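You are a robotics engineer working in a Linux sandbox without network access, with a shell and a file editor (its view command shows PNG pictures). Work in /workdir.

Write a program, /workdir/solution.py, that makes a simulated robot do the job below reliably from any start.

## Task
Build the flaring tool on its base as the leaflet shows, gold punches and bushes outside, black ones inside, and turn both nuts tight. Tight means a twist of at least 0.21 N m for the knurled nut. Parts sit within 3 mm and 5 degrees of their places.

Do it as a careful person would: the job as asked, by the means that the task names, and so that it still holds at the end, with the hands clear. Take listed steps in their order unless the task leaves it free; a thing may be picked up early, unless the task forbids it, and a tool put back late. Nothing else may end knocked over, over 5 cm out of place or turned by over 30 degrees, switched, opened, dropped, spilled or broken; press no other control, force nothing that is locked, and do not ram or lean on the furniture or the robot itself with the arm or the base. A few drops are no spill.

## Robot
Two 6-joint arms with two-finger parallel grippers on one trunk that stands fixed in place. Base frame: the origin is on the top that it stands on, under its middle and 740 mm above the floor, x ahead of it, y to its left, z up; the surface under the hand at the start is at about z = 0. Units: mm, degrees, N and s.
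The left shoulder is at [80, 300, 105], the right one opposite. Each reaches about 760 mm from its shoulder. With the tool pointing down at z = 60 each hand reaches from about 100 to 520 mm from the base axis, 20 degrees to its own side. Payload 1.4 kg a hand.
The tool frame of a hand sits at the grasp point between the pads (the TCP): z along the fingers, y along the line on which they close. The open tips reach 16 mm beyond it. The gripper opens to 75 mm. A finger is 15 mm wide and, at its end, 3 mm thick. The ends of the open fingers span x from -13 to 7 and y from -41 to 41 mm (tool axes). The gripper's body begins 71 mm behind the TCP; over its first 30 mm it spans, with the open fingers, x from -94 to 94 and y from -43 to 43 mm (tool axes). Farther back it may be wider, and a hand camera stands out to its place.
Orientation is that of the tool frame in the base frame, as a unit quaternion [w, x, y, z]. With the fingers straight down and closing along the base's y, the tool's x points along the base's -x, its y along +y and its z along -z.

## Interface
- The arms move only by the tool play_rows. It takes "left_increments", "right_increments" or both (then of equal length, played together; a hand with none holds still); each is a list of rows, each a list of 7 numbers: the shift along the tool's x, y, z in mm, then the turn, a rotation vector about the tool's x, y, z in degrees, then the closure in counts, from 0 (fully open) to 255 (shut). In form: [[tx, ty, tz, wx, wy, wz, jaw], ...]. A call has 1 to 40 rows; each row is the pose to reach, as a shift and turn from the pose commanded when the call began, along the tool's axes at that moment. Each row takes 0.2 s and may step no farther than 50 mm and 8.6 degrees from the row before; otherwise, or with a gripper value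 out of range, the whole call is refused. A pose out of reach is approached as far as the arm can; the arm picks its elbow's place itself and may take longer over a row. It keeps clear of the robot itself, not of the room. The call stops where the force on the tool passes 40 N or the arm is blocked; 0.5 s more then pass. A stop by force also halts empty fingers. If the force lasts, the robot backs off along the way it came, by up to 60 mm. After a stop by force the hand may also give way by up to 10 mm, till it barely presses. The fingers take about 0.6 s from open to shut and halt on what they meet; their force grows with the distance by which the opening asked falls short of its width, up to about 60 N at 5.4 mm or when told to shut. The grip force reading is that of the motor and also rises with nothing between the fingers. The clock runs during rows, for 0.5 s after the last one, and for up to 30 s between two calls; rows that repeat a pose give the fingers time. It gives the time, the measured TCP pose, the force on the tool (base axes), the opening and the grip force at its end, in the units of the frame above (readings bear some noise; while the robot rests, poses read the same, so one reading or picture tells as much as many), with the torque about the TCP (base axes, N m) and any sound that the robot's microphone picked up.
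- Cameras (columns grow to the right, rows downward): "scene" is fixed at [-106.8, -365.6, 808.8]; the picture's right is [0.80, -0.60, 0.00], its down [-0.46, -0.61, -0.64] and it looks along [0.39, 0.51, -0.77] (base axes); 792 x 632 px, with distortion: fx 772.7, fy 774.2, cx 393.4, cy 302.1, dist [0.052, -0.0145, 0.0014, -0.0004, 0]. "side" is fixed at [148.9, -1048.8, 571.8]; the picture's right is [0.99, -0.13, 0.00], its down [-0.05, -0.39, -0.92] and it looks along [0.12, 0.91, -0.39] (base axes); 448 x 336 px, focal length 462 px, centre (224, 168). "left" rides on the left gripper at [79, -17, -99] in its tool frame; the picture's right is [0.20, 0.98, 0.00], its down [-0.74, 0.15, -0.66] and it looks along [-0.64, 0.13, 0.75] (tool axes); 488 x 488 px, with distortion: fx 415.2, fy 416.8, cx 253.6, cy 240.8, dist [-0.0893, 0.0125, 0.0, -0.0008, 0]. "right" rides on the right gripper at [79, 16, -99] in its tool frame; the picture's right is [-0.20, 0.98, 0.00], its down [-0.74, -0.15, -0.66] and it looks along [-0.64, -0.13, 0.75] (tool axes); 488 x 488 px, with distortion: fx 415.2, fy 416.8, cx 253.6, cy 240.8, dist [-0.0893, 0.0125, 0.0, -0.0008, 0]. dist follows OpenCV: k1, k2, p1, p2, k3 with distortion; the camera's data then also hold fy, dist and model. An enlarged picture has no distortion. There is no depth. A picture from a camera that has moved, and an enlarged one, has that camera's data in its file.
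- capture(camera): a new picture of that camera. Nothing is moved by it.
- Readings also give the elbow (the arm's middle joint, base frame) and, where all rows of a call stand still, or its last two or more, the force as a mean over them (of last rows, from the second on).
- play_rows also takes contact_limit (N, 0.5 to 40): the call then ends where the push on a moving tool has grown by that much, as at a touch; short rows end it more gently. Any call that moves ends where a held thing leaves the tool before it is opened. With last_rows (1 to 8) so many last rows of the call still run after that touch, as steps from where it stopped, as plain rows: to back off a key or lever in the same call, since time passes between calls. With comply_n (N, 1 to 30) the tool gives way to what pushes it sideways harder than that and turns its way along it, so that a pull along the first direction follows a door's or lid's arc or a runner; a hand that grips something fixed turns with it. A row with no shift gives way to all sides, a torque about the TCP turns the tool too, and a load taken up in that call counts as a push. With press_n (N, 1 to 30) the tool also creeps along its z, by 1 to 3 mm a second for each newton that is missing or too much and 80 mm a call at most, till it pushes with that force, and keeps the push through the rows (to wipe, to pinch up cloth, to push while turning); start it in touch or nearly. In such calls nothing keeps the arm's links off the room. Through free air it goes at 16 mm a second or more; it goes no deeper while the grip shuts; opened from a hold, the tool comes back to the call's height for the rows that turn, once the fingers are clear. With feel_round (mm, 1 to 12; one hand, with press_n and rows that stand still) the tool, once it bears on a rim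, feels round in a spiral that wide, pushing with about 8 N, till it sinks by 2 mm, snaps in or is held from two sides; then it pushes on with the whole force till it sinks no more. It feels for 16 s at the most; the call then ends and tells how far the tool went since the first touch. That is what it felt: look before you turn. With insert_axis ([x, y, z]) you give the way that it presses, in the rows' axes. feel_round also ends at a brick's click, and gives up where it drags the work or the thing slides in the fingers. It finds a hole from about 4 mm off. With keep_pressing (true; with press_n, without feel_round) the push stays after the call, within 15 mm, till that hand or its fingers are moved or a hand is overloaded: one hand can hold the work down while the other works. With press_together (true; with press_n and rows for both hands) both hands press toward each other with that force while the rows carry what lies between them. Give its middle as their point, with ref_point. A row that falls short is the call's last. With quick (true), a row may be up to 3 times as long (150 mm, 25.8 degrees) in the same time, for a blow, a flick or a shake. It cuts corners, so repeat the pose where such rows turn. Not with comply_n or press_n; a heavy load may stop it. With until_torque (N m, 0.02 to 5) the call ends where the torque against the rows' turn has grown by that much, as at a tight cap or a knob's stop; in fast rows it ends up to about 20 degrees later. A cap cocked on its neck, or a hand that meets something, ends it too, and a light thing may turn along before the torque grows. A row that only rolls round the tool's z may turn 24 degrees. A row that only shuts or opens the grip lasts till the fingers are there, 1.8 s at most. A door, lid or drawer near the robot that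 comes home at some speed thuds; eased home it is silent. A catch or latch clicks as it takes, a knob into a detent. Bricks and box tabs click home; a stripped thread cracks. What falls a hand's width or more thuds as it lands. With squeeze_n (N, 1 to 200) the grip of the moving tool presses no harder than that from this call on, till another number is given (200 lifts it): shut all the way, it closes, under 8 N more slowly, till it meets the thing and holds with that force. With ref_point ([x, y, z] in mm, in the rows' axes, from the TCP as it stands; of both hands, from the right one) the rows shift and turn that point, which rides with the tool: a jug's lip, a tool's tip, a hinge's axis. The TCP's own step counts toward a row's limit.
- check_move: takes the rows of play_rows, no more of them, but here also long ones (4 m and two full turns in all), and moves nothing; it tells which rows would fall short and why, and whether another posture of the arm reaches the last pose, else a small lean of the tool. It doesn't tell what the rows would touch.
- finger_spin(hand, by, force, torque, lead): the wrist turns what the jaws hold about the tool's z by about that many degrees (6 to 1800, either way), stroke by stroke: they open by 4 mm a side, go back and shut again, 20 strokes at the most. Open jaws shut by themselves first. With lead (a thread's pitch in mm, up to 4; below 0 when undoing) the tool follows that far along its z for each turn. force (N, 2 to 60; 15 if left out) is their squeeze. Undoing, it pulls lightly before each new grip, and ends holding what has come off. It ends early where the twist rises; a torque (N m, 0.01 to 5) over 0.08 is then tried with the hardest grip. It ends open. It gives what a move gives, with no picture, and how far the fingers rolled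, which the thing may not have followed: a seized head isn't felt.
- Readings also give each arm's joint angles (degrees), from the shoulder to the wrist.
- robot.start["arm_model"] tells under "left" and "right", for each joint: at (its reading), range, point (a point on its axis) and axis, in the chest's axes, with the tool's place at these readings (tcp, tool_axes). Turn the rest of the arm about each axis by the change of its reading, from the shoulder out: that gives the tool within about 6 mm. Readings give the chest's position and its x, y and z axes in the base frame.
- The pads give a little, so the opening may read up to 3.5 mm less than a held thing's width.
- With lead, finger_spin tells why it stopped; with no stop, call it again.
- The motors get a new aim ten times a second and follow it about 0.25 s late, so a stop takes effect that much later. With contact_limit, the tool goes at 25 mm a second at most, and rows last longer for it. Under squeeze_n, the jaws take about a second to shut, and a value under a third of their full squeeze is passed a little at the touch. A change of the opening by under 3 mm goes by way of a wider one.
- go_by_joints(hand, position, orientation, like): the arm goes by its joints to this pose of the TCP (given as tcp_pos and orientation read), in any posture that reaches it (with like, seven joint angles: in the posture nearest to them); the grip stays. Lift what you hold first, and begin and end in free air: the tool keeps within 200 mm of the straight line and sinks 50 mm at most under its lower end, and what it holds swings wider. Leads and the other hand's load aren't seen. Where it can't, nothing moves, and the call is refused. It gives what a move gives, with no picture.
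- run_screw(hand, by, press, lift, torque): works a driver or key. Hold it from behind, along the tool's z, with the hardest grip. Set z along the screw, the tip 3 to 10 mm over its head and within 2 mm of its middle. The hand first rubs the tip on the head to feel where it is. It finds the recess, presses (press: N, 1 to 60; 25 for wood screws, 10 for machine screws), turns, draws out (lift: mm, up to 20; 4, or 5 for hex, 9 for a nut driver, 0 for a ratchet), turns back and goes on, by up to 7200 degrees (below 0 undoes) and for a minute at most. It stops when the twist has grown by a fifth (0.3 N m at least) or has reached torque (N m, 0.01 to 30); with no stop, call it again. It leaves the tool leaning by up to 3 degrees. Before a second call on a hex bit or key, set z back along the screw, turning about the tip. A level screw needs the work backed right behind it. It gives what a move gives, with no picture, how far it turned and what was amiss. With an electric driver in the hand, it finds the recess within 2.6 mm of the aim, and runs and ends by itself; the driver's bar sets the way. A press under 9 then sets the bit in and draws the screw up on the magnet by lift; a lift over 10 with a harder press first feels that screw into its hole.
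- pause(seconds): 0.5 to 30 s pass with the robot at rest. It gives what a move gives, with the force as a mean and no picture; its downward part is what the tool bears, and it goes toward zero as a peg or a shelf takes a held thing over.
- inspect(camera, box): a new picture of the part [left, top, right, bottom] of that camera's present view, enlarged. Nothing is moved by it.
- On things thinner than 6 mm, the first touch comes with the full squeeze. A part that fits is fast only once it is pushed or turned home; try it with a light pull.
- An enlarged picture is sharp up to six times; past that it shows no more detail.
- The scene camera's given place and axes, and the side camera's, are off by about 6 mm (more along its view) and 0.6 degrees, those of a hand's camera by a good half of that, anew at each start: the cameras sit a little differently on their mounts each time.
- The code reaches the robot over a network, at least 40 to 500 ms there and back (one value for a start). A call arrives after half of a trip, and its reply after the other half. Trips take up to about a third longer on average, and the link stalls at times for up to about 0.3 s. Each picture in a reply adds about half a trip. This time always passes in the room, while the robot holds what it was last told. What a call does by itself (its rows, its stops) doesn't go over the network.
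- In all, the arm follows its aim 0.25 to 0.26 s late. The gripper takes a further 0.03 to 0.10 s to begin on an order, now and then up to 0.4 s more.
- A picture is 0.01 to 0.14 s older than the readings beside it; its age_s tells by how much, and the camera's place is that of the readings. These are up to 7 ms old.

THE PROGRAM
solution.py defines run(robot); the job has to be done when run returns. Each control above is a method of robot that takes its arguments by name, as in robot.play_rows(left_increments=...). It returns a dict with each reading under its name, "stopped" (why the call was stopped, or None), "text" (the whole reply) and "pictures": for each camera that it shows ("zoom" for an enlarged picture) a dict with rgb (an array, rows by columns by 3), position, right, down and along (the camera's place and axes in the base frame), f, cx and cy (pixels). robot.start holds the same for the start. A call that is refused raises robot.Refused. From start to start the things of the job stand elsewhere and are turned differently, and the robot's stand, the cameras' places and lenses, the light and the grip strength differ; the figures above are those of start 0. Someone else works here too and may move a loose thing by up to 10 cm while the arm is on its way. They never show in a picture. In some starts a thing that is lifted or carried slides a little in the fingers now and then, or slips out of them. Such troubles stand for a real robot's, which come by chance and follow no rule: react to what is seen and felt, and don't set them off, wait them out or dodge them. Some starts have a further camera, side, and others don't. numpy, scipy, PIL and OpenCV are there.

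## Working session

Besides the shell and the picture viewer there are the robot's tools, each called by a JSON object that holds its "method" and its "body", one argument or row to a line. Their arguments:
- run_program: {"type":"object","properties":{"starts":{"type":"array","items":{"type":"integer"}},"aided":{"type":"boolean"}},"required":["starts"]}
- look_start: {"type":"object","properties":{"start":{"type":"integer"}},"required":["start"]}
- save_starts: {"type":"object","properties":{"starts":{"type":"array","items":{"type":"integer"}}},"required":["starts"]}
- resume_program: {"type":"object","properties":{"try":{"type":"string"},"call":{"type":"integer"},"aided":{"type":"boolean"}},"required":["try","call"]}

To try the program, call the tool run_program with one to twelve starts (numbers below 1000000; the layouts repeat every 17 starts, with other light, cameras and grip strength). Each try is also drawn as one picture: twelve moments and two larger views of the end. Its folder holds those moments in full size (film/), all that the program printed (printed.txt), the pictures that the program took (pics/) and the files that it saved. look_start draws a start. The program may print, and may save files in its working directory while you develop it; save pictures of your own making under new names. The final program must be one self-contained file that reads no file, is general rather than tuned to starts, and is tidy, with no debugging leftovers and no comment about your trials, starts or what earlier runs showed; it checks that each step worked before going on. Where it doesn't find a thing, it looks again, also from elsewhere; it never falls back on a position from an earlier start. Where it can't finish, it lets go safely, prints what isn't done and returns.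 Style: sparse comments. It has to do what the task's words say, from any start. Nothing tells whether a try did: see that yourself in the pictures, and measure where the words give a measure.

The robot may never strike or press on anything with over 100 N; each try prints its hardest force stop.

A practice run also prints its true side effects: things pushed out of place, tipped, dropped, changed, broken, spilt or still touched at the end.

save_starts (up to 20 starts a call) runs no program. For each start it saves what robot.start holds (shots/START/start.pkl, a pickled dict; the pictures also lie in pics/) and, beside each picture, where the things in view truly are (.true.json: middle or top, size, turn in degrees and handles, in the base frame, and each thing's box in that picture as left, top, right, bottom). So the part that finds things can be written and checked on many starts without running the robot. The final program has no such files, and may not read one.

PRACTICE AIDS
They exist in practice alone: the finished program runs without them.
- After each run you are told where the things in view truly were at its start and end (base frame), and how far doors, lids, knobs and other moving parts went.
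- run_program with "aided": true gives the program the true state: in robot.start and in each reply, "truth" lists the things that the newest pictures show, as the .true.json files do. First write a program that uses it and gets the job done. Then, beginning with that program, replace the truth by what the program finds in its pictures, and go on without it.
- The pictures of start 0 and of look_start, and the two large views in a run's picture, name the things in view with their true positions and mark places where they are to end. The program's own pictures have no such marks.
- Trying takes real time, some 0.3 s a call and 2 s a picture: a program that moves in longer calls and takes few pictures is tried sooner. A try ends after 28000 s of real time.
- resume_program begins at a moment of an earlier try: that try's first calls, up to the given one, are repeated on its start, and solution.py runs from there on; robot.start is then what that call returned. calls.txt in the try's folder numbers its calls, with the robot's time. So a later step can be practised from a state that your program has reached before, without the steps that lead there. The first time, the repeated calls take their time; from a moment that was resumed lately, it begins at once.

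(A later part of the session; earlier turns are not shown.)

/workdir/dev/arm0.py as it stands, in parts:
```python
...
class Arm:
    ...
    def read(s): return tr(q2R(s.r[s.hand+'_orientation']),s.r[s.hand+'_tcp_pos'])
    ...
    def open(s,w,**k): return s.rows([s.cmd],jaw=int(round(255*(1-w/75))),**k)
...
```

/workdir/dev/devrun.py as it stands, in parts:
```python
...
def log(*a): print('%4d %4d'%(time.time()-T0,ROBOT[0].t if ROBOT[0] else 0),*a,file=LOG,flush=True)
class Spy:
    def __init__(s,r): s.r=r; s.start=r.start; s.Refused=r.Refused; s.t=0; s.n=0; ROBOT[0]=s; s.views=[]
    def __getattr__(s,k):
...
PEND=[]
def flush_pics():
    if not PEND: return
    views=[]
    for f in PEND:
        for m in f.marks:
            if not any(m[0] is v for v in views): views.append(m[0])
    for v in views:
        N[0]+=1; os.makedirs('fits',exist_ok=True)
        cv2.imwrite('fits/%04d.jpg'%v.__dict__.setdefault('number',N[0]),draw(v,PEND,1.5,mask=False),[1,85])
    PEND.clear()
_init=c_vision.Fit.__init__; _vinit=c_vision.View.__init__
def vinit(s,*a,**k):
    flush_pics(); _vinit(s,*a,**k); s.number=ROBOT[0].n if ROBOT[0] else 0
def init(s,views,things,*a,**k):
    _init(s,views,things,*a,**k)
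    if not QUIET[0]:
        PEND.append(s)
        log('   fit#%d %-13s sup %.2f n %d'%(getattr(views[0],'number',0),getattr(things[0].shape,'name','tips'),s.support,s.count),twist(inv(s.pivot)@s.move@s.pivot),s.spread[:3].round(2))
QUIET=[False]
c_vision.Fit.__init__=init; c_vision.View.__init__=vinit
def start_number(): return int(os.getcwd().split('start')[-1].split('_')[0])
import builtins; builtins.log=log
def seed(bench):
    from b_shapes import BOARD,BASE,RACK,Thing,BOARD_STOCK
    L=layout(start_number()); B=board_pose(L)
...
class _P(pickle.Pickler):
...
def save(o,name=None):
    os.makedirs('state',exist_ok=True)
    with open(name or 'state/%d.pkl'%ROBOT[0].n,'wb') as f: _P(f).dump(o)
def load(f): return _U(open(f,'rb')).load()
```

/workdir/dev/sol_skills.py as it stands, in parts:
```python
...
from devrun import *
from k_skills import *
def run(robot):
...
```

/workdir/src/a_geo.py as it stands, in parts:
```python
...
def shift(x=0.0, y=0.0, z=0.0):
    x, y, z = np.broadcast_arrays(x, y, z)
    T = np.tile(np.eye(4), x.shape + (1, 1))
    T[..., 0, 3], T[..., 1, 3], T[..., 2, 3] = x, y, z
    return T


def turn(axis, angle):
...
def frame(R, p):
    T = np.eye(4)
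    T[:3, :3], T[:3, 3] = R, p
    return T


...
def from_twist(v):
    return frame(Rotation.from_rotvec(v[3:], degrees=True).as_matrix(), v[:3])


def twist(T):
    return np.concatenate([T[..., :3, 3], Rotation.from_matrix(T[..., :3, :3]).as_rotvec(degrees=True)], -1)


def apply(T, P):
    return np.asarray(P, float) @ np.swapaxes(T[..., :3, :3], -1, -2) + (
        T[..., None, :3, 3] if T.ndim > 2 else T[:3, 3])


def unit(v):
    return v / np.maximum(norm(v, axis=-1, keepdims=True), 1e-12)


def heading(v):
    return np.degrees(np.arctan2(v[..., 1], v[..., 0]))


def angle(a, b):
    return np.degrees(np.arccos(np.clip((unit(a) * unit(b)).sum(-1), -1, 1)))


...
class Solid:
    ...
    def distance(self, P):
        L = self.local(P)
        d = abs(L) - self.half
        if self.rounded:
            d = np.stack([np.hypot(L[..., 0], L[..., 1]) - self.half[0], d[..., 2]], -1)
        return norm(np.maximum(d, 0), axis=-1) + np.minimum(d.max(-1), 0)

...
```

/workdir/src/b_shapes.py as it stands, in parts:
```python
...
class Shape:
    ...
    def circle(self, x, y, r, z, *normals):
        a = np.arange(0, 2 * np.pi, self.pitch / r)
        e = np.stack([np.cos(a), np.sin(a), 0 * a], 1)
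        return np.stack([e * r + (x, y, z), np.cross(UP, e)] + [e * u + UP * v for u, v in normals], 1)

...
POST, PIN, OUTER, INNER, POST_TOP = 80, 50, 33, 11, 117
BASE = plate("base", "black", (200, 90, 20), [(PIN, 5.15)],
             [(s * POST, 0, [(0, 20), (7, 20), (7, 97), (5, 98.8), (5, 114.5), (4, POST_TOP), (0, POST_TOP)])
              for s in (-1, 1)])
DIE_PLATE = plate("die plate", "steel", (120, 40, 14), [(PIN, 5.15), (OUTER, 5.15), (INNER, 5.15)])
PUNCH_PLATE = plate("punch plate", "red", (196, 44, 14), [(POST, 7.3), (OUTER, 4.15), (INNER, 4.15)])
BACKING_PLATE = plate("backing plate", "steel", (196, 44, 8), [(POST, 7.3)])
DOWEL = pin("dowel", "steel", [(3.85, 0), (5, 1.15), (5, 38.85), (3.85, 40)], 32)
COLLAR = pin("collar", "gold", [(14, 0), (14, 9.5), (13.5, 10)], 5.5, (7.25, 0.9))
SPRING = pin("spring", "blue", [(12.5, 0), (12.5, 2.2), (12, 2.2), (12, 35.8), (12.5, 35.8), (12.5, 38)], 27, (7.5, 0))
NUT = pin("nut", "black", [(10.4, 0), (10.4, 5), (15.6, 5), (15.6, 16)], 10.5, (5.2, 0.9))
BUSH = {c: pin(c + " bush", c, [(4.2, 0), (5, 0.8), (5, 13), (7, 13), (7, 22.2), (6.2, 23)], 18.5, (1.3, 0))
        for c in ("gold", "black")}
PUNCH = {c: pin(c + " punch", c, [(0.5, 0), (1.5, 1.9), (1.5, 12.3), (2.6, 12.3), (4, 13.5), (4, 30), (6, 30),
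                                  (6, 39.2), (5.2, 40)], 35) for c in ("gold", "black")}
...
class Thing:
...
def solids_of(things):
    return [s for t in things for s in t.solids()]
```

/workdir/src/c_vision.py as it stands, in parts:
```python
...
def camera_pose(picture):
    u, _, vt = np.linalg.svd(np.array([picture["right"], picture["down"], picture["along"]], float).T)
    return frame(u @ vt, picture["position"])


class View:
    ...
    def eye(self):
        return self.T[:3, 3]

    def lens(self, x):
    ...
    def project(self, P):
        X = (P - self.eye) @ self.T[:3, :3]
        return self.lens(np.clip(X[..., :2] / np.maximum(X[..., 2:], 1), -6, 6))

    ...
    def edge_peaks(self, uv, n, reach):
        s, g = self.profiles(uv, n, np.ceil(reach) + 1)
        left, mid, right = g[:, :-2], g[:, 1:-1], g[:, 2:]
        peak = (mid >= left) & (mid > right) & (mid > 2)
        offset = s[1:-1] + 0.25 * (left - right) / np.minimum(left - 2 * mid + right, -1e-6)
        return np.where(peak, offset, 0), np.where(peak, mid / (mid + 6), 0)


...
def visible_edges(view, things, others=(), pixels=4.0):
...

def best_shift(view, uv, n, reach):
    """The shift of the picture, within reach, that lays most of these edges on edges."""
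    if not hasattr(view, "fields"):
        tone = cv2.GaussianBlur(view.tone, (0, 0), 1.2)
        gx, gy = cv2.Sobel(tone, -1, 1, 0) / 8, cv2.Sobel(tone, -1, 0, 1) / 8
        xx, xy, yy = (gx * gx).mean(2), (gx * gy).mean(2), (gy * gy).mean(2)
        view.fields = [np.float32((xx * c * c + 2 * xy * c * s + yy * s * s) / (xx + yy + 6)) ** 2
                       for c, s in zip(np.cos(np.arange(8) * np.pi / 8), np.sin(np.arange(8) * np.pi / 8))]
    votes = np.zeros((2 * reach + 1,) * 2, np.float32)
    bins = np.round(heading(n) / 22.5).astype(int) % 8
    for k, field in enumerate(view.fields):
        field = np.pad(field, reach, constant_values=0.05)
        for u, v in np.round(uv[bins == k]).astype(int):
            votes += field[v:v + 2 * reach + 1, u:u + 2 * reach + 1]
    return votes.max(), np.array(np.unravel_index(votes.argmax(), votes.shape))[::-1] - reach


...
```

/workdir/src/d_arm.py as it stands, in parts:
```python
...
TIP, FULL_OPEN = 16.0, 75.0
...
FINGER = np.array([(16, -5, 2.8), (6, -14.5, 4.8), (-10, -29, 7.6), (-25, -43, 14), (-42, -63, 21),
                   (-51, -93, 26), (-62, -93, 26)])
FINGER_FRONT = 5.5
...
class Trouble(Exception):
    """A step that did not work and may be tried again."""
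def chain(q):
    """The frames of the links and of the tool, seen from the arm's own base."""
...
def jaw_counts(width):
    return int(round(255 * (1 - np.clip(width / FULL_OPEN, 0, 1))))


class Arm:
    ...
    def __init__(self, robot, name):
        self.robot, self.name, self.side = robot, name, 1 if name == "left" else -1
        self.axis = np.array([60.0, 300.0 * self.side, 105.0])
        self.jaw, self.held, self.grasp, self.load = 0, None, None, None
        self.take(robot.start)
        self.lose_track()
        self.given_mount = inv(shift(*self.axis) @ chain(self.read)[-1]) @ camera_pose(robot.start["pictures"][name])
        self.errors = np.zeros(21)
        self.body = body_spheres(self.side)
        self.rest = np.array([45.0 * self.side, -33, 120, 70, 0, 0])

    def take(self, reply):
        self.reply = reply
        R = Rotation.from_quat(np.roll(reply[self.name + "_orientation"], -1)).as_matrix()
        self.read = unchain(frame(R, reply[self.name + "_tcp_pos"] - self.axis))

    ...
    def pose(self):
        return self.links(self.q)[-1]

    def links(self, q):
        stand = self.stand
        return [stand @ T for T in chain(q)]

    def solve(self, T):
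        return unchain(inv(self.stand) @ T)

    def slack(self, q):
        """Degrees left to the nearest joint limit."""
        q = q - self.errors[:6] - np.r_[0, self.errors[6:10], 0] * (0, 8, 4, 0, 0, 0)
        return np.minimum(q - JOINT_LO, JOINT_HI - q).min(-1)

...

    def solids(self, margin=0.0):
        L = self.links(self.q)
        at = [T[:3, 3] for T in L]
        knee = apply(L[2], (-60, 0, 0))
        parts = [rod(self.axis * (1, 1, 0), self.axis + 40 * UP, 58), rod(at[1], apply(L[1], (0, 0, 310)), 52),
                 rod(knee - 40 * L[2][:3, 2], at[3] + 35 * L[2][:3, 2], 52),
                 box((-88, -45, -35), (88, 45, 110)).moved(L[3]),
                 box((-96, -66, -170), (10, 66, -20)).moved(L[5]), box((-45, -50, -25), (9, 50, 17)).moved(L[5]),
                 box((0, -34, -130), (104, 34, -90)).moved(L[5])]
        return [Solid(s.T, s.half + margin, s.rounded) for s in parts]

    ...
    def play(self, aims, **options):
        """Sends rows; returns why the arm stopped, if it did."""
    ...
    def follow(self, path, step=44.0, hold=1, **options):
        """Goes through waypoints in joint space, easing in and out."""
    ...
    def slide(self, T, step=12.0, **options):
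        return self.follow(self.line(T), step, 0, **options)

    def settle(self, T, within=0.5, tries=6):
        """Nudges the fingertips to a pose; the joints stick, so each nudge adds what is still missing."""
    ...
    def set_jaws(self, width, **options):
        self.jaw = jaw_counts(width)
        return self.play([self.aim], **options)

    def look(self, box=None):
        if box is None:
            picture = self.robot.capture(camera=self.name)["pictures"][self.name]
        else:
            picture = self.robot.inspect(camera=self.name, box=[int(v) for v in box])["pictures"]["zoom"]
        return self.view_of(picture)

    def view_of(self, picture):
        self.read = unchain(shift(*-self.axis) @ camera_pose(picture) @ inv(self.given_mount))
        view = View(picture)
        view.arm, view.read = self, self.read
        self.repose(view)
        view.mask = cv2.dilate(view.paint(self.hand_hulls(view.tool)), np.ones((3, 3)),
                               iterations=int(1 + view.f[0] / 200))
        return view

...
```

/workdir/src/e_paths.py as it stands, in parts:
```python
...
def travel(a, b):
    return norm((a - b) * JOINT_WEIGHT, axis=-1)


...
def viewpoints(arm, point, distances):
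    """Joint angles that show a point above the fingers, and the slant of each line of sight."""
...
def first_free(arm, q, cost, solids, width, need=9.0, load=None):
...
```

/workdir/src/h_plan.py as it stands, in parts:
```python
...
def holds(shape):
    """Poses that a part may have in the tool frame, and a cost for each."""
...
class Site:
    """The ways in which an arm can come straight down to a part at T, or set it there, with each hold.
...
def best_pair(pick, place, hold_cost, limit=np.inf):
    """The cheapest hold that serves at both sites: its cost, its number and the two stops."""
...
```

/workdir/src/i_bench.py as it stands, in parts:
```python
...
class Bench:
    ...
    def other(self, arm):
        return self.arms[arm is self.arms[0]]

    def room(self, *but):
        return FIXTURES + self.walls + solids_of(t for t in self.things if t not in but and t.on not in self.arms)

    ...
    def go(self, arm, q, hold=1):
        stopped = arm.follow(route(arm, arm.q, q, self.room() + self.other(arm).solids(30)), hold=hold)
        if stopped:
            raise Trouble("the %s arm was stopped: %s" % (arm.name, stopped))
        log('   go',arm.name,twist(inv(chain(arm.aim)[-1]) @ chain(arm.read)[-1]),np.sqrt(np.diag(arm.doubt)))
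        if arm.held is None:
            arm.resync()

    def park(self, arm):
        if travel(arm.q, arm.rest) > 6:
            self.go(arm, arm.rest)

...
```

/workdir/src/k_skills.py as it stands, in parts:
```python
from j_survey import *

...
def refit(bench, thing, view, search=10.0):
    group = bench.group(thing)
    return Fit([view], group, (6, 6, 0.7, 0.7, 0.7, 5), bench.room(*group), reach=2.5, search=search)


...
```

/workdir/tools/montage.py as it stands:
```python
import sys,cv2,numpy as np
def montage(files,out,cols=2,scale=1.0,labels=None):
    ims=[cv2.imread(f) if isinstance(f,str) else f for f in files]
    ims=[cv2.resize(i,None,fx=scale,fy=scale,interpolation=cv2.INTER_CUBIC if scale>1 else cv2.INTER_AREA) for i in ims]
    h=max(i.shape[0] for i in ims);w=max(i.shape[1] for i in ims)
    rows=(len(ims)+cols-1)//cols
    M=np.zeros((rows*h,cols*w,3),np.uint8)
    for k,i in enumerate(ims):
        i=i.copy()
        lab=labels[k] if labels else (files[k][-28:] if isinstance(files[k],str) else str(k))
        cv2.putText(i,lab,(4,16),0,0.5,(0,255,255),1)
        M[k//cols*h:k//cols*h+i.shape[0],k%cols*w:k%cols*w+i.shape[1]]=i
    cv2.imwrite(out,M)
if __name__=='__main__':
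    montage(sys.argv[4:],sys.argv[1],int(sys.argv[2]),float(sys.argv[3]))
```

```bash
cd /workdir; python - <<'E'
import re
s=open('src/c_vision.py').read()
i=s.index('def best_shift'); 
s=s[:i]+'''def balance(n):
    """Each edge's direction bin, and a weight that keeps long straight edges from outvoting the rest."""
    bins = np.round(heading(n) / 22.5).astype(int) % 8
    weight = (np.bincount(bins, minlength=8)[bins] + 4.0) ** -0.7
    return bins, weight / weight.sum()


def best_shifts(view, uv, n, reach, count):
    """The shifts of the picture, within reach, that lay most of these edges on edges."""
    if not hasattr(view, "fields"):
        tone = cv2.GaussianBlur(view.tone, (0, 0), 1.2)
        gx, gy = cv2.Sobel(tone, -1, 1, 0) / 8, cv2.Sobel(tone, -1, 0, 1) / 8
        xx, xy, yy = (gx * gx).mean(2), (gx * gy).mean(2), (gy * gy).mean(2)
        view.fields = [np.where(view.mask, 0.1, (xx * c * c + 2 * xy * c * s + yy * s * s) ** 2 / (xx + yy + 6) ** 2)
                       .astype(np.float32)
                       for c, s in zip(np.cos(np.arange(8) * np.pi / 8), np.sin(np.arange(8) * np.pi / 8))]
    votes = np.zeros((2 * reach + 1,) * 2, np.float32)
    bins, weight = balance(n)
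    for k in np.unique(bins):
        field, total = np.pad(view.fields[k], reach, constant_values=0.1), 0 * votes
        for u, v in np.round(uv[bins == k]).astype(int):
            total += field[v:v + 2 * reach + 1, u:u + 2 * reach + 1]
        votes += total * weight[bins == k][0]
    v, u = np.nonzero(votes >= cv2.dilate(votes, np.ones((7, 7))))
    return [(votes[v[k], u[k]], np.array([u[k], v[k]]) - reach) for k in np.argsort(-votes[v, u])[:count]]


class Fit:
    """Lays the edges of a rigid group of things on the edges in a view.

    spread is the prior spread (or covariance) of a shift and a turn along the given axes; reach is how
    far (mm) the edges may be off. With search (mm), the best few shifts of some tries are each followed up.
    """

    def __init__(self, view, things, spread, others=(), axes=np.eye(3), reach=2.5, search=0.0, tries=(np.zeros(6),),
                 keep=3):
        self.view, self.things, self.others, self.pivot = view, things, others, frame(axes, things[0].centre)
        C = np.diag(np.square(spread, dtype=float)) if np.ndim(spread) == 1 else spread
        starts = self.coarse(search, tries, C[:3, :3], keep) if search else []
        results = [self.refine(x, inv(C), reach) for x in starts or [np.zeros(6)]]
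        self.score, self.support, self.x, self.info, self.uv, self.like = max(
            results, key=lambda r: r[0] - 0.003 * r[2] @ inv(C) @ r[2])
        self.move, self.count, self.covariance = self.moved(self.x), len(self.like), inv(self.info + inv(C))
        self.T = self.move @ things[0].T

    def moved(self, x):
        return self.pivot @ from_twist(x) @ inv(self.pivot)

    def edges(self, x, pixels):
        D = self.moved(x)
        return visible_edges(self.view, [Thing(t.shape, D @ t.T) for t in self.things], self.others, pixels)

    def coarse(self, search, tries, C, keep):
        view, found, starts = self.view, [], []
        for x in tries:
            P, uv, n = self.edges(x, 5)
            if len(P) > 5:
                centre = P.mean(0)
                J = (view.project(centre + self.pivot[:3, :3].T) - view.project(centre)).T
                gain = C @ J.T @ inv(J @ C @ J.T + 0.01 * np.eye(2))
                found += [(votes, x + np.r_[gain @ d, 0, 0, 0])
                          for votes, d in best_shifts(view, uv, n, int(search * view.scale(centre)) + 1, keep)]
        found.sort(key=lambda f: -f[0])
        for votes, x in found:
            if len(starts) < keep and votes > 0.6 * found[0][0] and all(norm(x - s) > 2 for s in starts):
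                starts.append(x)
        return starts

    def refine(self, x, prior, reach):
        view, F = self.view, self.pivot
        scale = view.scale(F[:3, 3])
        for shrink in (1, 0.6, 0.35, 0.15, 0):
            P, uv, n = self.edges(x, 4)
            if not len(P):
                return 0.0, 0.0, x, np.zeros((6, 6)), uv, np.zeros(0)
            width = max(reach * shrink * scale, 1.3, 0.2 * scale)
            offset, strength = view.edge_peaks(uv, n, width)
            P = apply(inv(F @ from_twist(x)), P)
            at = [(view.project(apply(F @ from_twist(x + d), P)) * n).sum(1) for d in np.eye(7, 6, -1) * 0.01]
            J, first = (np.array(at[1:]) - at[0]).T / 0.01, x
            for _ in range(4):
                error = offset - (J @ (x - first))[:, None]
                like = strength * np.exp(-2 * (error / width) ** 2)
                pick = np.arange(len(P)), like.argmax(1)
                weight = like[pick] / (4 + width ** 2 / 2)
                info = (J.T * weight) @ J
                x = x + np.linalg.solve(info + prior, J.T @ (weight * error[pick]) - prior @ x)
        weight = balance(n)[1]
        return weight @ like[pick], weight @ (like[pick] > 0.15), x, info, uv, like[pick]


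def spins(axis, most, step=1.5):
    return [np.r_[0, 0, 0, a * unit(axis)] for a in np.linspace(-most, most, 1 + 2 * int(most / step))]
'''
open('src/c_vision.py','w').write(s)
s=open('src/b_shapes.py').read()
s=s.replace('(200, 90, 20), [(PIN, 5.15)]','(200, 90, 22), [(PIN, 5.15)]').replace('[(0, 20), (7, 20), (7, 97)','[(0, 22), (7, 22), (7, 97)')
open('src/b_shapes.py','w').write(s)
for f in ('f_calib','j_survey','k_skills'):
    s=open(f'src/{f}.py').read().replace('Fit([view],','Fit(view,'); open(f'src/{f}.py','w').write(s)
E
cat > dev/draw.py <<'E'
import sys; sys.path[:0]=['/workdir/tools']
from montage import montage
import cv2,numpy as np
def draw(view,fits=(),scale=1.0,gain=1.0,mask=False):
    im=view.rgb[:,:,::-1]
    if gain!=1: im=np.uint8(255*(im/255.)**(1/gain))
    im=im.copy()
    if mask: im[cv2.morphologyEx(view.mask,cv2.MORPH_GRADIENT,np.ones((2,2)))>0]=(255,0,255)
    im=cv2.resize(im,None,fx=scale,fy=scale,interpolation=cv2.INTER_CUBIC)
    for f in fits:
        if f.view.rgb is view.rgb:
            for p,k in zip(f.uv,f.like):
                q=(p+.5)*scale-.5; cv2.circle(im,(int(round(q[0])),int(round(q[1]))),0 if scale<1.5 else 1,(0,255,0) if k>.15 else (0,0,255),-1)
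    return im
E
ls runs/022_start0/pics | tail -12 | tr '\n' ' '; cat runs/022_start0/pics/$(ls runs/022_start0/pics | grep json | tail -1); python - <<'E'
import cv2,glob
for f in sorted(glob.glob('/workdir/runs/022_start0/pics/*zoom*.png'))[:3]+sorted(glob.glob('/workdir/runs/014_start3/pics/*zoom*.png'))[:3]: print(f,cv2.imread(f).shape)
E
```

```text
092_left.json 092_left.png 094_left.json 094_left.png 097_left.json 097_left.png 102_left.json 102_left.png 112_left.json 112_left.png 123_left.json 123_left.png {"position": [138.1, 123.9, 159.3], "right": [-0.1889, 0.9809, 0.0453], "down": [0.7541, 0.1154, 0.6466], "along": [0.629, 0.1564, -0.7615], "f": 415.2, "cx": 253.6, "cy": 240.8, "fy": 416.8, "dist": [-0.0893, 0.0125, 0.0, -0.0008, 0], "model": "radial", "age_s": 0.118}/workdir/runs/022_start0/pics/005_zoom.png (488, 488, 3)
/workdir/runs/022_start0/pics/028_zoom.png (488, 488, 3)
/workdir/runs/014_start3/pics/005_zoom.png (632, 792, 3)
/workdir/runs/014_start3/pics/006_zoom.png (632, 792, 3)
/workdir/runs/014_start3/pics/007_zoom.png (632, 792, 3)
```

```bash
cd /workdir; python - <<'E'
s=open('src/d_arm.py').read()
s=s.replace('''    def solids(self, margin=0.0):
        L = self.links(self.q)''','''    def hand_solids(self, T):
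        parts = [box((-94, -46, -85), (8, 46, -62))]
        for sign, (a, b) in itertools.product((-1, 1), zip(FINGER, FINGER[1:])):
            near, far = sorted((sign * self.width / 2, sign * (self.width / 2 + b[2])))
            parts.append(box((b[1], near, b[0]), (FINGER_FRONT, far, a[0])))
        return [s.moved(T) for s in parts]

    def solids(self, margin=0.0):
        L = self.links(self.q)''')
s=s.replace('''    def view_of(self, picture):''','''    def look_at(self, thing, margin=12.0):
        """A picture that is enlarged as far as the thing allows."""
        camera = self.pose @ self.mount
        P = apply(inv(camera) @ thing.T, thing.shape.hull)
        uv = P[:, :2] / np.maximum(P[:, 2:], 20) * self.lens[0] + self.lens[1:3]
        side = max(np.ptp(uv, axis=0).max() + 2 * margin * self.lens[0] / norm(P.mean(0)), 170)
        if side > 0.75 * self.lens[3]:
            return self.look()
        corner = np.clip((uv.min(0) + uv.max(0) - side) / 2, 0, self.lens[3] - side)
        return self.look(np.r_[corner, corner + side])

    def view_of(self, picture):''')
s=s.replace('''        self.given_mount = inv(shift(*self.axis) @ chain(self.read)[-1]) @ camera_pose(robot.start["pictures"][name])
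''','''        picture = robot.start["pictures"][name]
        self.lens = np.array([picture["f"], picture["cx"], picture["cy"], len(picture["rgb"])])
        self.given_mount = inv(shift(*self.axis) @ chain(self.read)[-1]) @ camera_pose(picture)
''')
open('src/d_arm.py','w').write(s)
E
cat > src/k_skills.py <<'E'
from j_survey import *


# ---------------------------------------------------------------- picking and placing

class Seat:
    """A part's place on the base. At each gate (a height of its underside) it meets something that it must pass."""

    def __init__(self, shape, x, z, gates, drops=(0,)):
        self.shape, self.T, self.gates, self.drops = shape, shift(x, 0, z), np.array(gates) - z, drops
        self.thing = None


def assembly_steps():
    def pair(shape, x, *rest):
        return [Seat(shape, s * x, *rest) for s in (-1, 1)]

    def four(shapes, *rest):
        return pair(shapes["black"], INNER, *rest) + pair(shapes["gold"], OUTER, *rest)

    posts = (POST_TOP, 99)
    return [pair(DOWEL, PIN, 6, [22]), [Seat(DIE_PLATE, 0, 22, [46], (0, 4, 8))], four(BUSH, 23, [36], (0, 3, 6)),
            pair(COLLAR, POST, 22, posts, (0, 8, 20)), pair(SPRING, POST, 32, posts, (0, 10)),
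            [Seat(PUNCH_PLATE, 0, 70, posts)], four(PUNCH, 54, [84, 72], (0, 3, 6, 10)),
            [Seat(BACKING_PLATE, 0, 94, posts)], pair(NUT, POST, POST_TOP, [POST_TOP])]


PICK_RISE, HOVER = 45, 10
DITHERS = [(0, 0), (0, 0), (1.5, 0), (-1.5, 0), (0, 1.2), (0, -1.2), (3, 0), (-3, 0)]
PITCH = np.array([0.0, 1.0, 0.0])


def pick_site(bench, arm, thing, G):
    return Site(arm, thing.shape, G, thing.T, PICK_RISE, bench.room(thing), 12,
                screens=[s for s in bench.room(thing) if s.distance(thing.centre) < 70])


def seat_site(bench, arm, thing, seat, G):
    return Site(arm, seat.shape, G, bench.base.T @ seat.T, seat.gates[0] + HOVER, bench.room(thing), 8, seat.drops,
                bench.base.solids()[1:])


def plan_direct(bench, thing, seat):
    G, cost = holds(thing.shape)
    best = None
    for arm in bench.arms:
        pair = best_pair(pick_site(bench, arm, thing, G), seat_site(bench, arm, thing, seat, G), cost,
                         best[0] if best else np.inf)
        best = (pair[0], arm, pair[2], pair[3]) if pair else best
    return best


def look_over(bench, arm, thing):
    """Places a plate by views from two sides."""
    C, sights = np.diag(np.square([8.0, 8, 5, 5, 5, 4])), []
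    bench.park(bench.other(arm))
    for search in (25, 8):
        q, eyes, slant = viewpoints(arm, thing.centre, (240, 290, 340))
        sight = unit(eyes - thing.centre)
        cost = (2 * np.maximum(slant - 40, 0) + 0.15 * travel(q, arm.q) + 30 * abs(sight @ thing.T[:3, 0])
                + sum(2 * np.maximum(45 - angle(sight, s), 0) for s in sights))
        k = first_free(arm, q, cost, bench.room() + bench.other(arm).solids(30), FULL_OPEN)
        if k is None:
            return
        arm.jaw = 0
        bench.go(arm, q[k], hold=3)
        fit = Fit(arm.look(), [thing], C, bench.room(thing), reach=4, search=search,
                  tries=spins(UP, 6 * (not sights), 2))
        if fit.support < 0.5:
            raise Trouble("the %s is not where it was" % thing.shape.name)
        thing.T, C = fit.T, fit.covariance + np.diag(np.square([0.8] * 3 + [0.3] * 3))
        sights.append(sight[k])


def see_held(bench, arm):
    """Measures how the part sits between the fingers."""
    thing = arm.held
    thing.T = arm.pose @ arm.grasp
    view = arm.look_at(thing)
    thing.T, view.mask = view.tool @ arm.grasp, 0 * view.mask
    for spread, search, most in (((1.5, 0.3, 0.8, 0.7, 2, 0.7), 5, 3), ((6, 0.4, 4, 1, 8, 1), 18, 30)):
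        fit = Fit(view, [thing], spread, arm.hand_solids(view.tool) + bench.room(), view.tool[:3, :3], 1.5, search,
                  spins(PITCH, most, 3))
        if fit.support > 0.5:
            thing.T, arm.grasp = fit.T, inv(view.tool) @ fit.T
            break
    arm.load = np.c_[apply(arm.grasp, thing.shape.spheres[:, :3]), thing.shape.spheres[:, 3]]


def pick(bench, arm, thing, stop):
    name, tool = thing.shape.name, stop.tool
    bench.park(bench.other(arm))
    arm.jaw = jaw_counts(stop.width)
    bench.go(arm, arm.solve(shift(z=stop.rise) @ tool), hold=3)
    lying = thing.shape.round and abs(thing.T[2, 2]) < 0.94
    spread = (5, 5, 0.7, 0.7, 0.7, 4) if thing.shape.round else (1.5, 1.5, 1.5, 0.4, 0.4, 0.6)
    for search, height in ((12 if thing.shape.round else 5, 22), (4, 1)):
        fit = Fit(arm.look_at(thing, search + 8), [thing], spread, bench.room(thing), search=search,
                  tries=spins(UP, 8 * lying, 4))
        if fit.support < 0.45:
            raise Trouble("the %s is not where it was" % name)
        thing.T, tool = fit.T, fit.move @ tool
        if arm.slide(shift(z=height) @ tool, 14 if height > 1 else 5, **({} if height > 1 else {"contact_limit": 16})):
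            raise Trouble("the fingers met something beside the %s" % name)
    arm.settle(tool, 0.7, 4)
    before = arm.pose
    arm.set_jaws(0)
    arm.play([arm.aim] * 2)
    log('  grip', arm.width, twist(inv(tool) @ before), twist(inv(tool) @ arm.pose))
    if abs(arm.width - thing.shape.width + 1.5) > 3.5:
        raise Trouble("the jaws did not close on the %s" % name)
    slip = inv(arm.pose) @ tool
    arm.held, arm.grasp, thing.on = thing, shift(slip[0, 3], 0, slip[2, 3]) @ inv(stop.tool) @ stop.part, arm
    if arm.slide(shift(z=stop.rise) @ arm.pose, 10):
        raise Trouble("the %s did not come up" % name)
    see_held(bench, arm)


def see_base(bench, arm, search=0.0, but=None):
    """How the base seems moved, seen from where the arm is."""
    group = [t for t in bench.group(bench.base) if t is not but]
    others = bench.room(*group) + (arm.held.solids() if arm.held else [])
    return Fit(arm.look(), group, (3, 3, 1, 0.3, 0.3, 1), others, reach=3, search=search, keep=2)


def insert(bench, arm, seat, stop, dither):
    """Lowers the held part through its gates; tells whether it got home."""
    def tool(height):
        return move @ shift(z=height) @ stop.part @ inv(arm.grasp)

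    def miss(height):
        return (arm.pose @ arm.grasp)[:3, 3] - (tool(height) @ arm.grasp)[:3, 3]

    see_held(bench, arm)
    move = see_base(bench, arm, 6).move
    if arm.slide(tool(seat.gates[0] + 3), 4):
        return False
    arm.held.T = arm.pose @ arm.grasp
    across = unit(arm.pose[:2, 1])
    move = shift(*(dither[0] * across[::-1] * (1, -1) + dither[1] * across)) @ see_base(bench, arm).move
    for gate in seat.gates:
        arm.slide(tool(gate + 3), 4, contact_limit=16)
        arm.settle(tool(gate + 2), 0.5, 4)
        log('  at gate', gate, miss(gate + 2))
        if seat.shape is NUT:
            return True
        goal = max(gate - 7, stop.drop)
        arm.slide(tool(goal), 2.5, contact_limit=16)
        log('  probe', miss(goal), arm.reply[arm.name + '_contact_force'])
        if miss(goal)[2] > 3.5:
            return False
    for wiggle in ((0, 0), (0.8, 0), (-0.8, 0.8), (0, -0.8)):
        arm.slide(shift(*wiggle) @ tool(stop.drop - 1), 5, contact_limit=14)
        log('  home', miss(stop.drop), arm.reply[arm.name + '_contact_force'])
        if miss(stop.drop)[2] < 2.5:
            return True
        arm.slide(shift(z=2) @ arm.pose, 3)
    return False


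def place(bench, arm, seat):
    thing = arm.held
    stop = seat_site(bench, arm, thing, seat, arm.grasp[None]).best(0)
    if stop is None:
        raise Trouble("no way to set down the %s" % thing.shape.name)
    log('  place', stop.cost, stop.drop, arm.solve(stop.tool))
    hover = shift(z=stop.rise) @ stop.part
    bench.go(arm, arm.solve(hover @ inv(arm.grasp)), hold=3)
    for dither in DITHERS:
        if insert(bench, arm, seat, stop, dither):
            break
        arm.slide(shift(z=hover[2, 3] - (arm.pose @ arm.grasp)[2, 3]) @ arm.pose, 6)
    else:
        raise Trouble("the %s does not go in" % thing.shape.name)
    if seat.shape is NUT:
        return
    arm.set_jaws(stop.width)
    thing.T, thing.on, arm.held, arm.load, seat.thing = bench.base.T @ seat.T, bench.base, None, None, thing
    arm.slide(shift(z=max(30, stop.rise - stop.drop)) @ arm.pose, 12)
    base = see_base(bench, arm, but=thing)
    Fit(base.view, [Thing(thing.shape, base.move @ thing.T)], (0.3, 0.3, 8, 0.5, 0.5, 0.5),
        [s.moved(base.move) for s in solids_of(base.things)], reach=2, search=12)
E
python - <<'E'
s=open('/workdir/dev/devrun.py').read()
a=s.index('PEND=[]'); b=s.index('QUIET=[False]')
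s=s[:a]+'''PEND=[]
def flush_pics():
    views=[]
    for f in PEND:
        if not any(f.view.rgb is v.rgb for v in views): views.append(f.view)
    for v in views:
        os.makedirs('fits',exist_ok=True); n=getattr(v,'number',0)
        cv2.imwrite('fits/%04d.jpg'%n,draw(v,PEND,1.5 if v.size[0]<600 else 1,mask=False),[1,85])
        d={k:x for k,x in vars(v).items() if k not in('tone','fields','shades','arm','rgb','mask')}
        with open('fits/%04d.pkl'%n,'wb') as o: _P(o).dump((d,cv2.imencode('.png',v.rgb)[1],[f.args for f in PEND if f.view.rgb is v.rgb]))
    PEND.clear()
def load_fits(f):
    d,png,args=load(f); v=c_vision.View.__new__(c_vision.View); vars(v).update(d); v.rgb=cv2.imdecode(png,1)
    v.tone=cv2.GaussianBlur(16*np.sqrt(v.rgb.astype(np.float32)+8),(0,0),0.7); v.mask=cv2.imdecode(args[0][0],0); return v,[a[1:] for a in args]
_init=c_vision.Fit.__init__; _vinit=c_vision.View.__init__
def vinit(s,*a,**k):
    flush_pics(); _vinit(s,*a,**k); s.number=ROBOT[0].n if ROBOT[0] else 0
def init(s,view,things,*a,**k):
    if not QUIET[0]: s.args=(cv2.imencode('.png',view.mask)[1],[Thing(t.shape,t.T) for t in things],a,k)
    _init(s,view,things,*a,**k)
    if not QUIET[0]:
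        PEND.append(s)
        log('   fit#%d %-13s sup %.2f sc %.2f n %d'%(getattr(view,'number',0),getattr(things[0].shape,'name','tips'),s.support,s.score,s.count),s.x,np.sqrt(np.diag(s.covariance))[:3].round(2))
'''+s[b:]
s=s.replace("s.t=0; s.n=0;","s.t=0; s.n=int(os.environ.get('N0',0));")
open('/workdir/dev/devrun.py','w').write(s)
E
cat > solution.py <<'E'
import sys; sys.path.insert(0,'/workdir/dev')
from devrun import *
from k_skills import *
def run(robot):
    robot=Spy(robot); robot.n=376
    b=load('/workdir/runs/022_start14/state/376.pkl')
    for a in b.arms: a.lens=np.array([robot.start['pictures'][a.name][k] for k in('f','cx','cy')]+[488]) if a.name in robot.start['pictures'] else np.array([415,250,242,488])
    for t in b.things:
        if t.on is b.base and t.shape is not DOWEL: t.T=shift(z=2)@t.T
    try:
        for step in assembly_steps()[-2:]:
            for seat in step:
                c=[t for t in b.things if t.shape is seat.shape and t.on is not b.base]
                p=plan_direct(b,c[0],seat)
                if not seat.shape.round: look_over(b,p[1],c[0]); p=plan_direct(b,c[0],seat)
                _,arm,s1,s2=p; G=inv(s1.tool)@s1.part
                save(b); log("==",robot.n,seat.shape.name,round(p[0],1),arm.name,'lean',round(float(angle(G[:3,2],-UP)*np.sign(G[0,2]))),'at',apply(G,(0,0,seat.shape.grip)))
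                pick(b,arm,c[0],s1); r=place(b,arm,seat)
                if seat.shape is NUT:
                    save(b); log('saved',robot.n)
                    arm.slide(shift(z=-5)@arm.pose,2,contact_limit=10); log(robot.n,arm.pose[:3,3],arm.q)
                    for k in range(4):
                        arm.take(robot.finger_spin(hand=arm.name,by=1800,force=20,torque=0.3,lead=1.5)); log(robot.n,arm.pose[:3,3],arm.q,arm.width); arm.look()
                    return
    except Exception: log(traceback.format_exc())
    finally: flush_pics()
E
python -c "
import sys; sys.path.insert(0,'/workdir/src'); import k_skills"
```

```text
(no output)
```

{"method": "resume_program", "body": {
  "try": "022_start14",
  "call": 376
}}

```text
start 14: the program ran to its end; ended at 782 s after 65 calls; force stops 0; side effects: none; picture: runs/023_start14/film.png
truly, at the start (base frame, mm): tool base middle [225.0, 53.0, 58.0], turned -147.0 degrees; die plate middle [214.0, -181.0, 7.0], turned -62.0 degrees; punch plate middle [419.0, -324.0, 29.0], turned -111.0 degrees; backing plate middle [499.0, -354.0, 26.0], turned -111.0 degrees; gold die bush middle [304.0, 355.0, 34.0], turned -92.0 degrees; gold punch middle [376.0, 500.0, 5.0], turned 79.0 degrees; black die bush middle [301.0, 252.0, 34.0], turned -92.0 degrees; black punch middle [444.0, 408.0, 5.0], turned 103.0 degrees; black die bush middle [299.0, 200.0, 34.0], turned -92.0 degrees; black punch middle [629.0, 355.0, 5.0], turned -19.0 degrees; gold die bush middle [302.0, 304.0, 34.0], turned -92.0 degrees; gold punch middle [566.0, 336.0, 5.0], turned 16.0 degrees; dowel pin middle [303.0, 412.0, 20.0], turned -33.0 degrees; brass collar middle [406.0, 300.0, 40.0], turned -92.0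 degrees; die spring middle [458.0, 298.0, 54.0], turned -92.0 degrees; dowel pin middle [376.0, 436.0, 20.0], turned -156.0 degrees
truly, at the end (base frame, mm): tool base middle [225.0, 53.0, 58.0], turned -147.0 degrees; die plate middle [225.0, 53.0, 29.0], turned -147.0 degrees; punch plate middle [225.0, 53.0, 77.0], turned -147.0 degrees; backing plate middle [225.0, 53.0, 88.0], turned -147.0 degrees; black punch middle [444.0, 408.0, 5.0], turned 103.0 degrees; black punch middle [629.0, 355.0, 5.0], turned -19.0 degrees; gold punch middle [566.0, 336.0, 5.0], turned 16.0 degrees; brass collar middle [158.0, 9.0, 27.0], turned 48.0 degrees; die spring middle [158.0, 9.0, 51.0], turned -162.0 degrees; brass collar middle [292.0, 96.0, 27.0], turned 93.0 degrees; die spring middle [291.0, 97.0, 51.0], turned -138.0 degrees; knurled nut middle [460.0, 350.0, 43.0], turned -92.0 degrees; knurled nut middle [292.0, 96.0, 119.0], turned -141.0 degrees; tool parts block middle [380.0, 275.0, 21.0], turned -92.0 degrees; tool plate rest middle [419.0, -324.0, 11.0], turned -111.0 degrees; flaring tool leaflet middle [656.0, 82.0, 133.0], turned -92.0 degrees
```

```bash
cd /workdir; cut -c1-520 runs/023_start14/log.txt | grep -v '   go '
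```

```text
 408  606    fit#378 backing plate sup 0.75 sc 0.37 n 288 [-11.9  -6.3   2.6  -1.7  -1.9  -0.3] [0.8 0.8 1.2]
 410  610    fit#380 backing plate sup 0.77 sc 0.43 n 221 [-1.   0.1  1.3 -0.   0.6 -0. ] [0.2 0.4 0.6]
 410  610 == 380 backing plate 9.4 right lean -15 at [-0.  0.  7.]
 412  614    fit#382 backing plate sup 0.89 sc 0.50 n 286 [ 1.1  1.8  2.5  0.2 -0.   0.2] [0.4 0.8 0.4]
 413  616    fit#384 backing plate sup 0.79 sc 0.44 n 280 [-0.3  1.3 -0.4  0.2  0.   0.2] [0.4 0.9 0.3]
 417  622   grip 43.8 [ 0.4  0.2  0.7  0.   0.2 -0.1] [ 0.4 -0.2  1.9  0.1  0.1 -0.2]
 419  624    fit#390 backing plate sup 0.80 sc 0.43 n 284 [ 0.   0.   1.1 -0.3 -0.4  0.2] [0.9 0.1 0.4]
 419  624   place 2.9582248452284063 0.0 [66.4 21.4 82.4 63.8  7.5 32.7]
 423  629    fit#392 backing plate sup 0.79 sc 0.43 n 286 [-0.8  0.   0.3 -0.3  0.3  0. ] [0.9 0.1 0.4]
 424  629    fit#393 base          sup 1.00 sc 0.76 n 56 [ 0.7 -1.1 -0.  -0.  -0.  -0.3] [2.5 1.6 1. ]
 428  632    fit#395 base          sup 0.92 sc 0.67 n 58 [ 0.1 -0.6 -0.  -0.   0.  -0.1] [2.1 1.4 1. ]
 436  638   at gate 23 [ 0.  -0.1 -0.7]
 440  640   probe [-0.7 -0.3 -3.4] [-1.3, -3.7, -6.6]
 452  646   at gate 5 [ 0.2 -0.5  0.2]
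 456  648   probe [ 0.7  1.3 -1.7] [-2.0, -4.9, -3.8]
 459  650   home [ 0.6  1.2 -2.1] [1.0, 1.6, 1.4]
 462  652    fit#411 base          sup 0.91 sc 0.53 n 94 [ 0.   0.5  0.2 -0.1 -0.   0. ] [1.2 0.9 0.8]
 463  652    fit#411 backing plate sup 0.98 sc 0.52 n 254 [-0.2  0.3 -9.7 -0.1  0.2  0. ] [0.2 0.2 0.4]
 463  652 == 411 nut 11.1 left lean 0 at [0. 0. 7.]
 467  663    fit#414 nut           sup 0.74 sc 0.35 n 315 [-0.3  0.1  0.   0.2 -0.1  0. ] [0.1 0.2 0.3]
 469  665    fit#416 nut           sup 0.72 sc 0.35 n 463 [-0.4  0.1 -0.2 -0.1 -0.2 -0. ] [0.1 0.1 0.2]
 476  674   grip 31.0 [-0.1 -0.   0.7 -0.1 -0.1  0.1] [ 0.1  0.3  0.9 -0.1  0.2  0.1]
 478  676    fit#424 nut           sup 0.72 sc 0.44 n 432 [-0.7 -0.1 -0.4 -0.3  0.1  0. ] [0.1 0.1 0.2]
 478  676   place 4.9675643212806335 0.0 [-34.4   5.1  98.3  77.1   0.5 -97.2]
 484  683    fit#426 nut           sup 0.75 sc 0.41 n 432 [ 0.2  0.  -0.2 -0.1  0.2  0. ] [0.1 0.1 0.2]
 485  683    fit#427 base          sup 0.46 sc 0.26 n 312 [-0.9 -0.  -0.  -0.1  0.  -0. ] [0.3 0.5 0.8]
 487  686    fit#429 base          sup 0.46 sc 0.26 n 391 [-1.1 -0.  -0.  -0.1 -0.1 -0. ] [0.3 0.5 0.9]
 489  690   at gate 0 [-0.   0.3 -0.5]
 489  690 saved 432
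 492  692 433 [279.9  95.7 129.3] [-34.5   4.7  99.6  76.    0.3 -97.6]
 561  723    STOP finger_spin 434 the arm has no room for the strokes
 561  723    TEXT 434 fingers rolled: 226.0 | strokes: 5 | stopped: the arm has no room for the strokes [50.6, 1.1, 0.0, 102.6, 74.3, 91.2, -115.8] [-44.0, -33.3, 0.0, 120.1, 66.7, 90.7, 0.1]
 561  723 434 [277.  95. 125.] [-51.1   1.6 103.8  75.6  -0.5 119.8] 30.7
 613  748    STOP finger_spin 436 the arm has no room for the strokes
 613  748    TEXT 436 fingers rolled: 3.0 | strokes: 3 | stopped: the arm has no room for the strokes [51.9, -0.2, 0.0, 104.4, 73.2, 91.9, -115.7] [-44.0, -33.3, 0.0, 120.1, 66.7, 90.7, 0.1]
 613  748 436 [271.8  94.1 123.8] [-52.4   0.3 105.6  74.5  -1.1 119.7] 30.6
 663  778    STOP finger_spin 438 the grip shut on nothing
 663  778    TEXT 438 fingers rolled: 2.0 | strokes: 2 | stopped: the grip shut on nothing [52.9, -1.0, 0.0, 106.2, 73.1, 89.7, -115.5] [-44.0, -33.4, 0.0, 120.2, 66.6, 90.7, 0.1]
 663  778 438 [258.5  92.7 117.9] [-53.5  -0.5 107.2  74.5   1.  119.5] 0.0
 666  781    STOP finger_spin 440 the jaws are shut, and hold nothing
 666  781    TEXT 440 fingers rolled: 0.0 | strokes: 0 | stopped: the jaws are shut, and hold nothing [52.9, -1.0, 0.0, 106.2, 73.1, 89.7, -115.5] [-44.0, -33.4, 0.0, 120.2, 66.6, 90.7, 0.1]
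 666  781 440 [258.5  92.7 117.9] [-53.5  -0.5 107.2  74.5   1.  119.5] 0.0
```

```bash
cd /workdir; tail -12 runs/023_start14/calls.txt; cat > solution.py <<'E'
import sys; sys.path.insert(0,'/workdir/dev')
from devrun import *
from k_skills import *
def run(robot):
    robot=Spy(robot); robot.n=432
    b=load('/workdir/runs/023_start14/state/432.pkl')
    try:
        arm=b.arms[0]; nut=arm.held; G=shift(z=11)@DOWN@shift(z=-NUT.grip)
        def st(tag): log(tag,robot.n,arm.pose[:3,3],arm.q,arm.reply['left_contact_force'],arm.reply['left_moment'],arm.width)
        arm.slide(shift(z=-9)@arm.pose,1.5,contact_limit=10); st('down')
        nut.T=arm.pose@arm.grasp; log(nut.T[:3,3])
        centre=nut.T[:3,3].copy()
        yaws=np.arange(0,360,5.0); T=shift(*centre)@turn(2,yaws)@inv(G); q=arm.solve(T); ok=arm.slack(q)>4
        k0=np.argmin(np.where(ok,q[:,5],999)); span=5*(ok.sum()-1); log('span',span,q[k0])
        first=arm.pose
        def arc(T0,c,deg,drop):
            n=int(abs(deg)/4)+1
            return arm.solve(np.array([shift(*c)@shift(z=-drop*f)@turn(2,-deg*f)@shift(*-c)@T0 for f in np.arange(1,n+1)/n]))
        arm.follow(arc(first,centre,190,1.0),hold=0,until_torque=0.4); st('first')
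        for k in range(22):
            arm.set_jaws(43)
            now=arm.pose; back=(yaws[k0]-heading((now@G)[:2,0]))%360
            arm.follow(arc(now,centre,-back,0),hold=2)
            view=arm.look_at(nut); view.mask[:]=0
            f=Fit(view,[nut],(1.5,1.5,2,0.5,0.5,0.1),arm.hand_solids(view.tool)+b.room(),search=5); nut.T=f.T; centre=nut.T[:3,3].copy(); log('nut',centre,angle(nut.T[:3,2],UP))
            T0=shift(*centre)@turn(2,yaws[k0])@inv(G)
            arm.slide(T0,4); arm.settle(T0,1.0,2)
            arm.set_jaws(0,squeeze_n=30); st('grip')
            r=arm.follow(arc(T0,centre,span,1.5*span/360),hold=0,until_torque=0.4); st('turned')
            log('   off',(arm.pose@G)[:3,3]-centre); save(b)
            if r:
                arm.take(robot.pause(seconds=1)); st('pause')
                N=N+1 if 'N' in dir() else 1
                if N>=3: break
    except Exception: log(traceback.format_exc())
    finally: flush_pics()
E
```

```text
430 688.0 s play_rows
431 689.2 s play_rows
432 690.3 s play_rows
433 692.1 s play_rows
434 723.3 s finger_spin
435 723.6 s capture
436 748.3 s finger_spin
437 748.6 s capture
438 778.9 s finger_spin
439 779.2 s capture
440 781.6 s finger_spin
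441 781.9 s capture
```

{"method": "resume_program", "body": {
  "try": "023_start14",
  "call": 432
}}

```text
start 14: the program ran to its end; ended at 899 s after 76 calls; force stops 0; side effects: ft nut1 is still touched; picture: runs/024_start14/film.png
truly, at the start (base frame, mm): tool base middle [225.0, 53.0, 58.0], turned -147.0 degrees; die plate middle [214.0, -181.0, 7.0], turned -62.0 degrees; punch plate middle [419.0, -324.0, 29.0], turned -111.0 degrees; backing plate middle [499.0, -354.0, 26.0], turned -111.0 degrees; gold die bush middle [304.0, 355.0, 34.0], turned -92.0 degrees; gold punch middle [376.0, 500.0, 5.0], turned 79.0 degrees; black die bush middle [301.0, 252.0, 34.0], turned -92.0 degrees; black punch middle [444.0, 408.0, 5.0], turned 103.0 degrees; black die bush middle [299.0, 200.0, 34.0], turned -92.0 degrees; black punch middle [629.0, 355.0, 5.0], turned -19.0 degrees; gold die bush middle [302.0, 304.0, 34.0], turned -92.0 degrees; gold punch middle [566.0, 336.0, 5.0], turned 16.0 degrees; dowel pin middle [303.0, 412.0, 20.0], turned -33.0 degrees; brass collar middle [406.0, 300.0, 40.0], turned -92.0 degrees; die spring middle [458.0, 298.0, 54.0], turned -92.0 degrees; dowel pin middle [376.0, 436.0, 20.0], turned -156.0 degrees
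truly, at the end (base frame, mm): tool base middle [225.0, 53.0, 58.0], turned -147.0 degrees; die plate middle [225.0, 53.0, 29.0], turned -147.0 degrees; punch plate middle [225.0, 52.0, 77.0], turned -147.0 degrees; backing plate middle [225.0, 52.0, 88.0], turned -147.0 degrees; gold punch middle [376.0, 500.0, 5.0], turned 79.0 degrees; black punch middle [444.0, 408.0, 5.0], turned 103.0 degrees; black punch middle [629.0, 355.0, 5.0], turned -19.0 degrees; brass collar middle [158.0, 9.0, 27.0], turned 48.0 degrees; die spring middle [158.0, 9.0, 51.0], turned -162.0 degrees; brass collar middle [292.0, 96.0, 27.0], turned 93.0 degrees; die spring middle [292.0, 97.0, 51.0], turned -137.0 degrees; knurled nut middle [460.0, 350.0, 43.0], turned -92.0 degrees; knurled nut middle [292.0, 97.0, 110.0], turned 93.0 degrees; tool parts block middle [380.0, 275.0, 21.0], turned -92.0 degrees; tool plate rest middle [419.0, -324.0, 11.0], turned -111.0 degrees; flaring tool leaflet middle [656.0, 82.0, 133.0], turned -92.0 degrees
```

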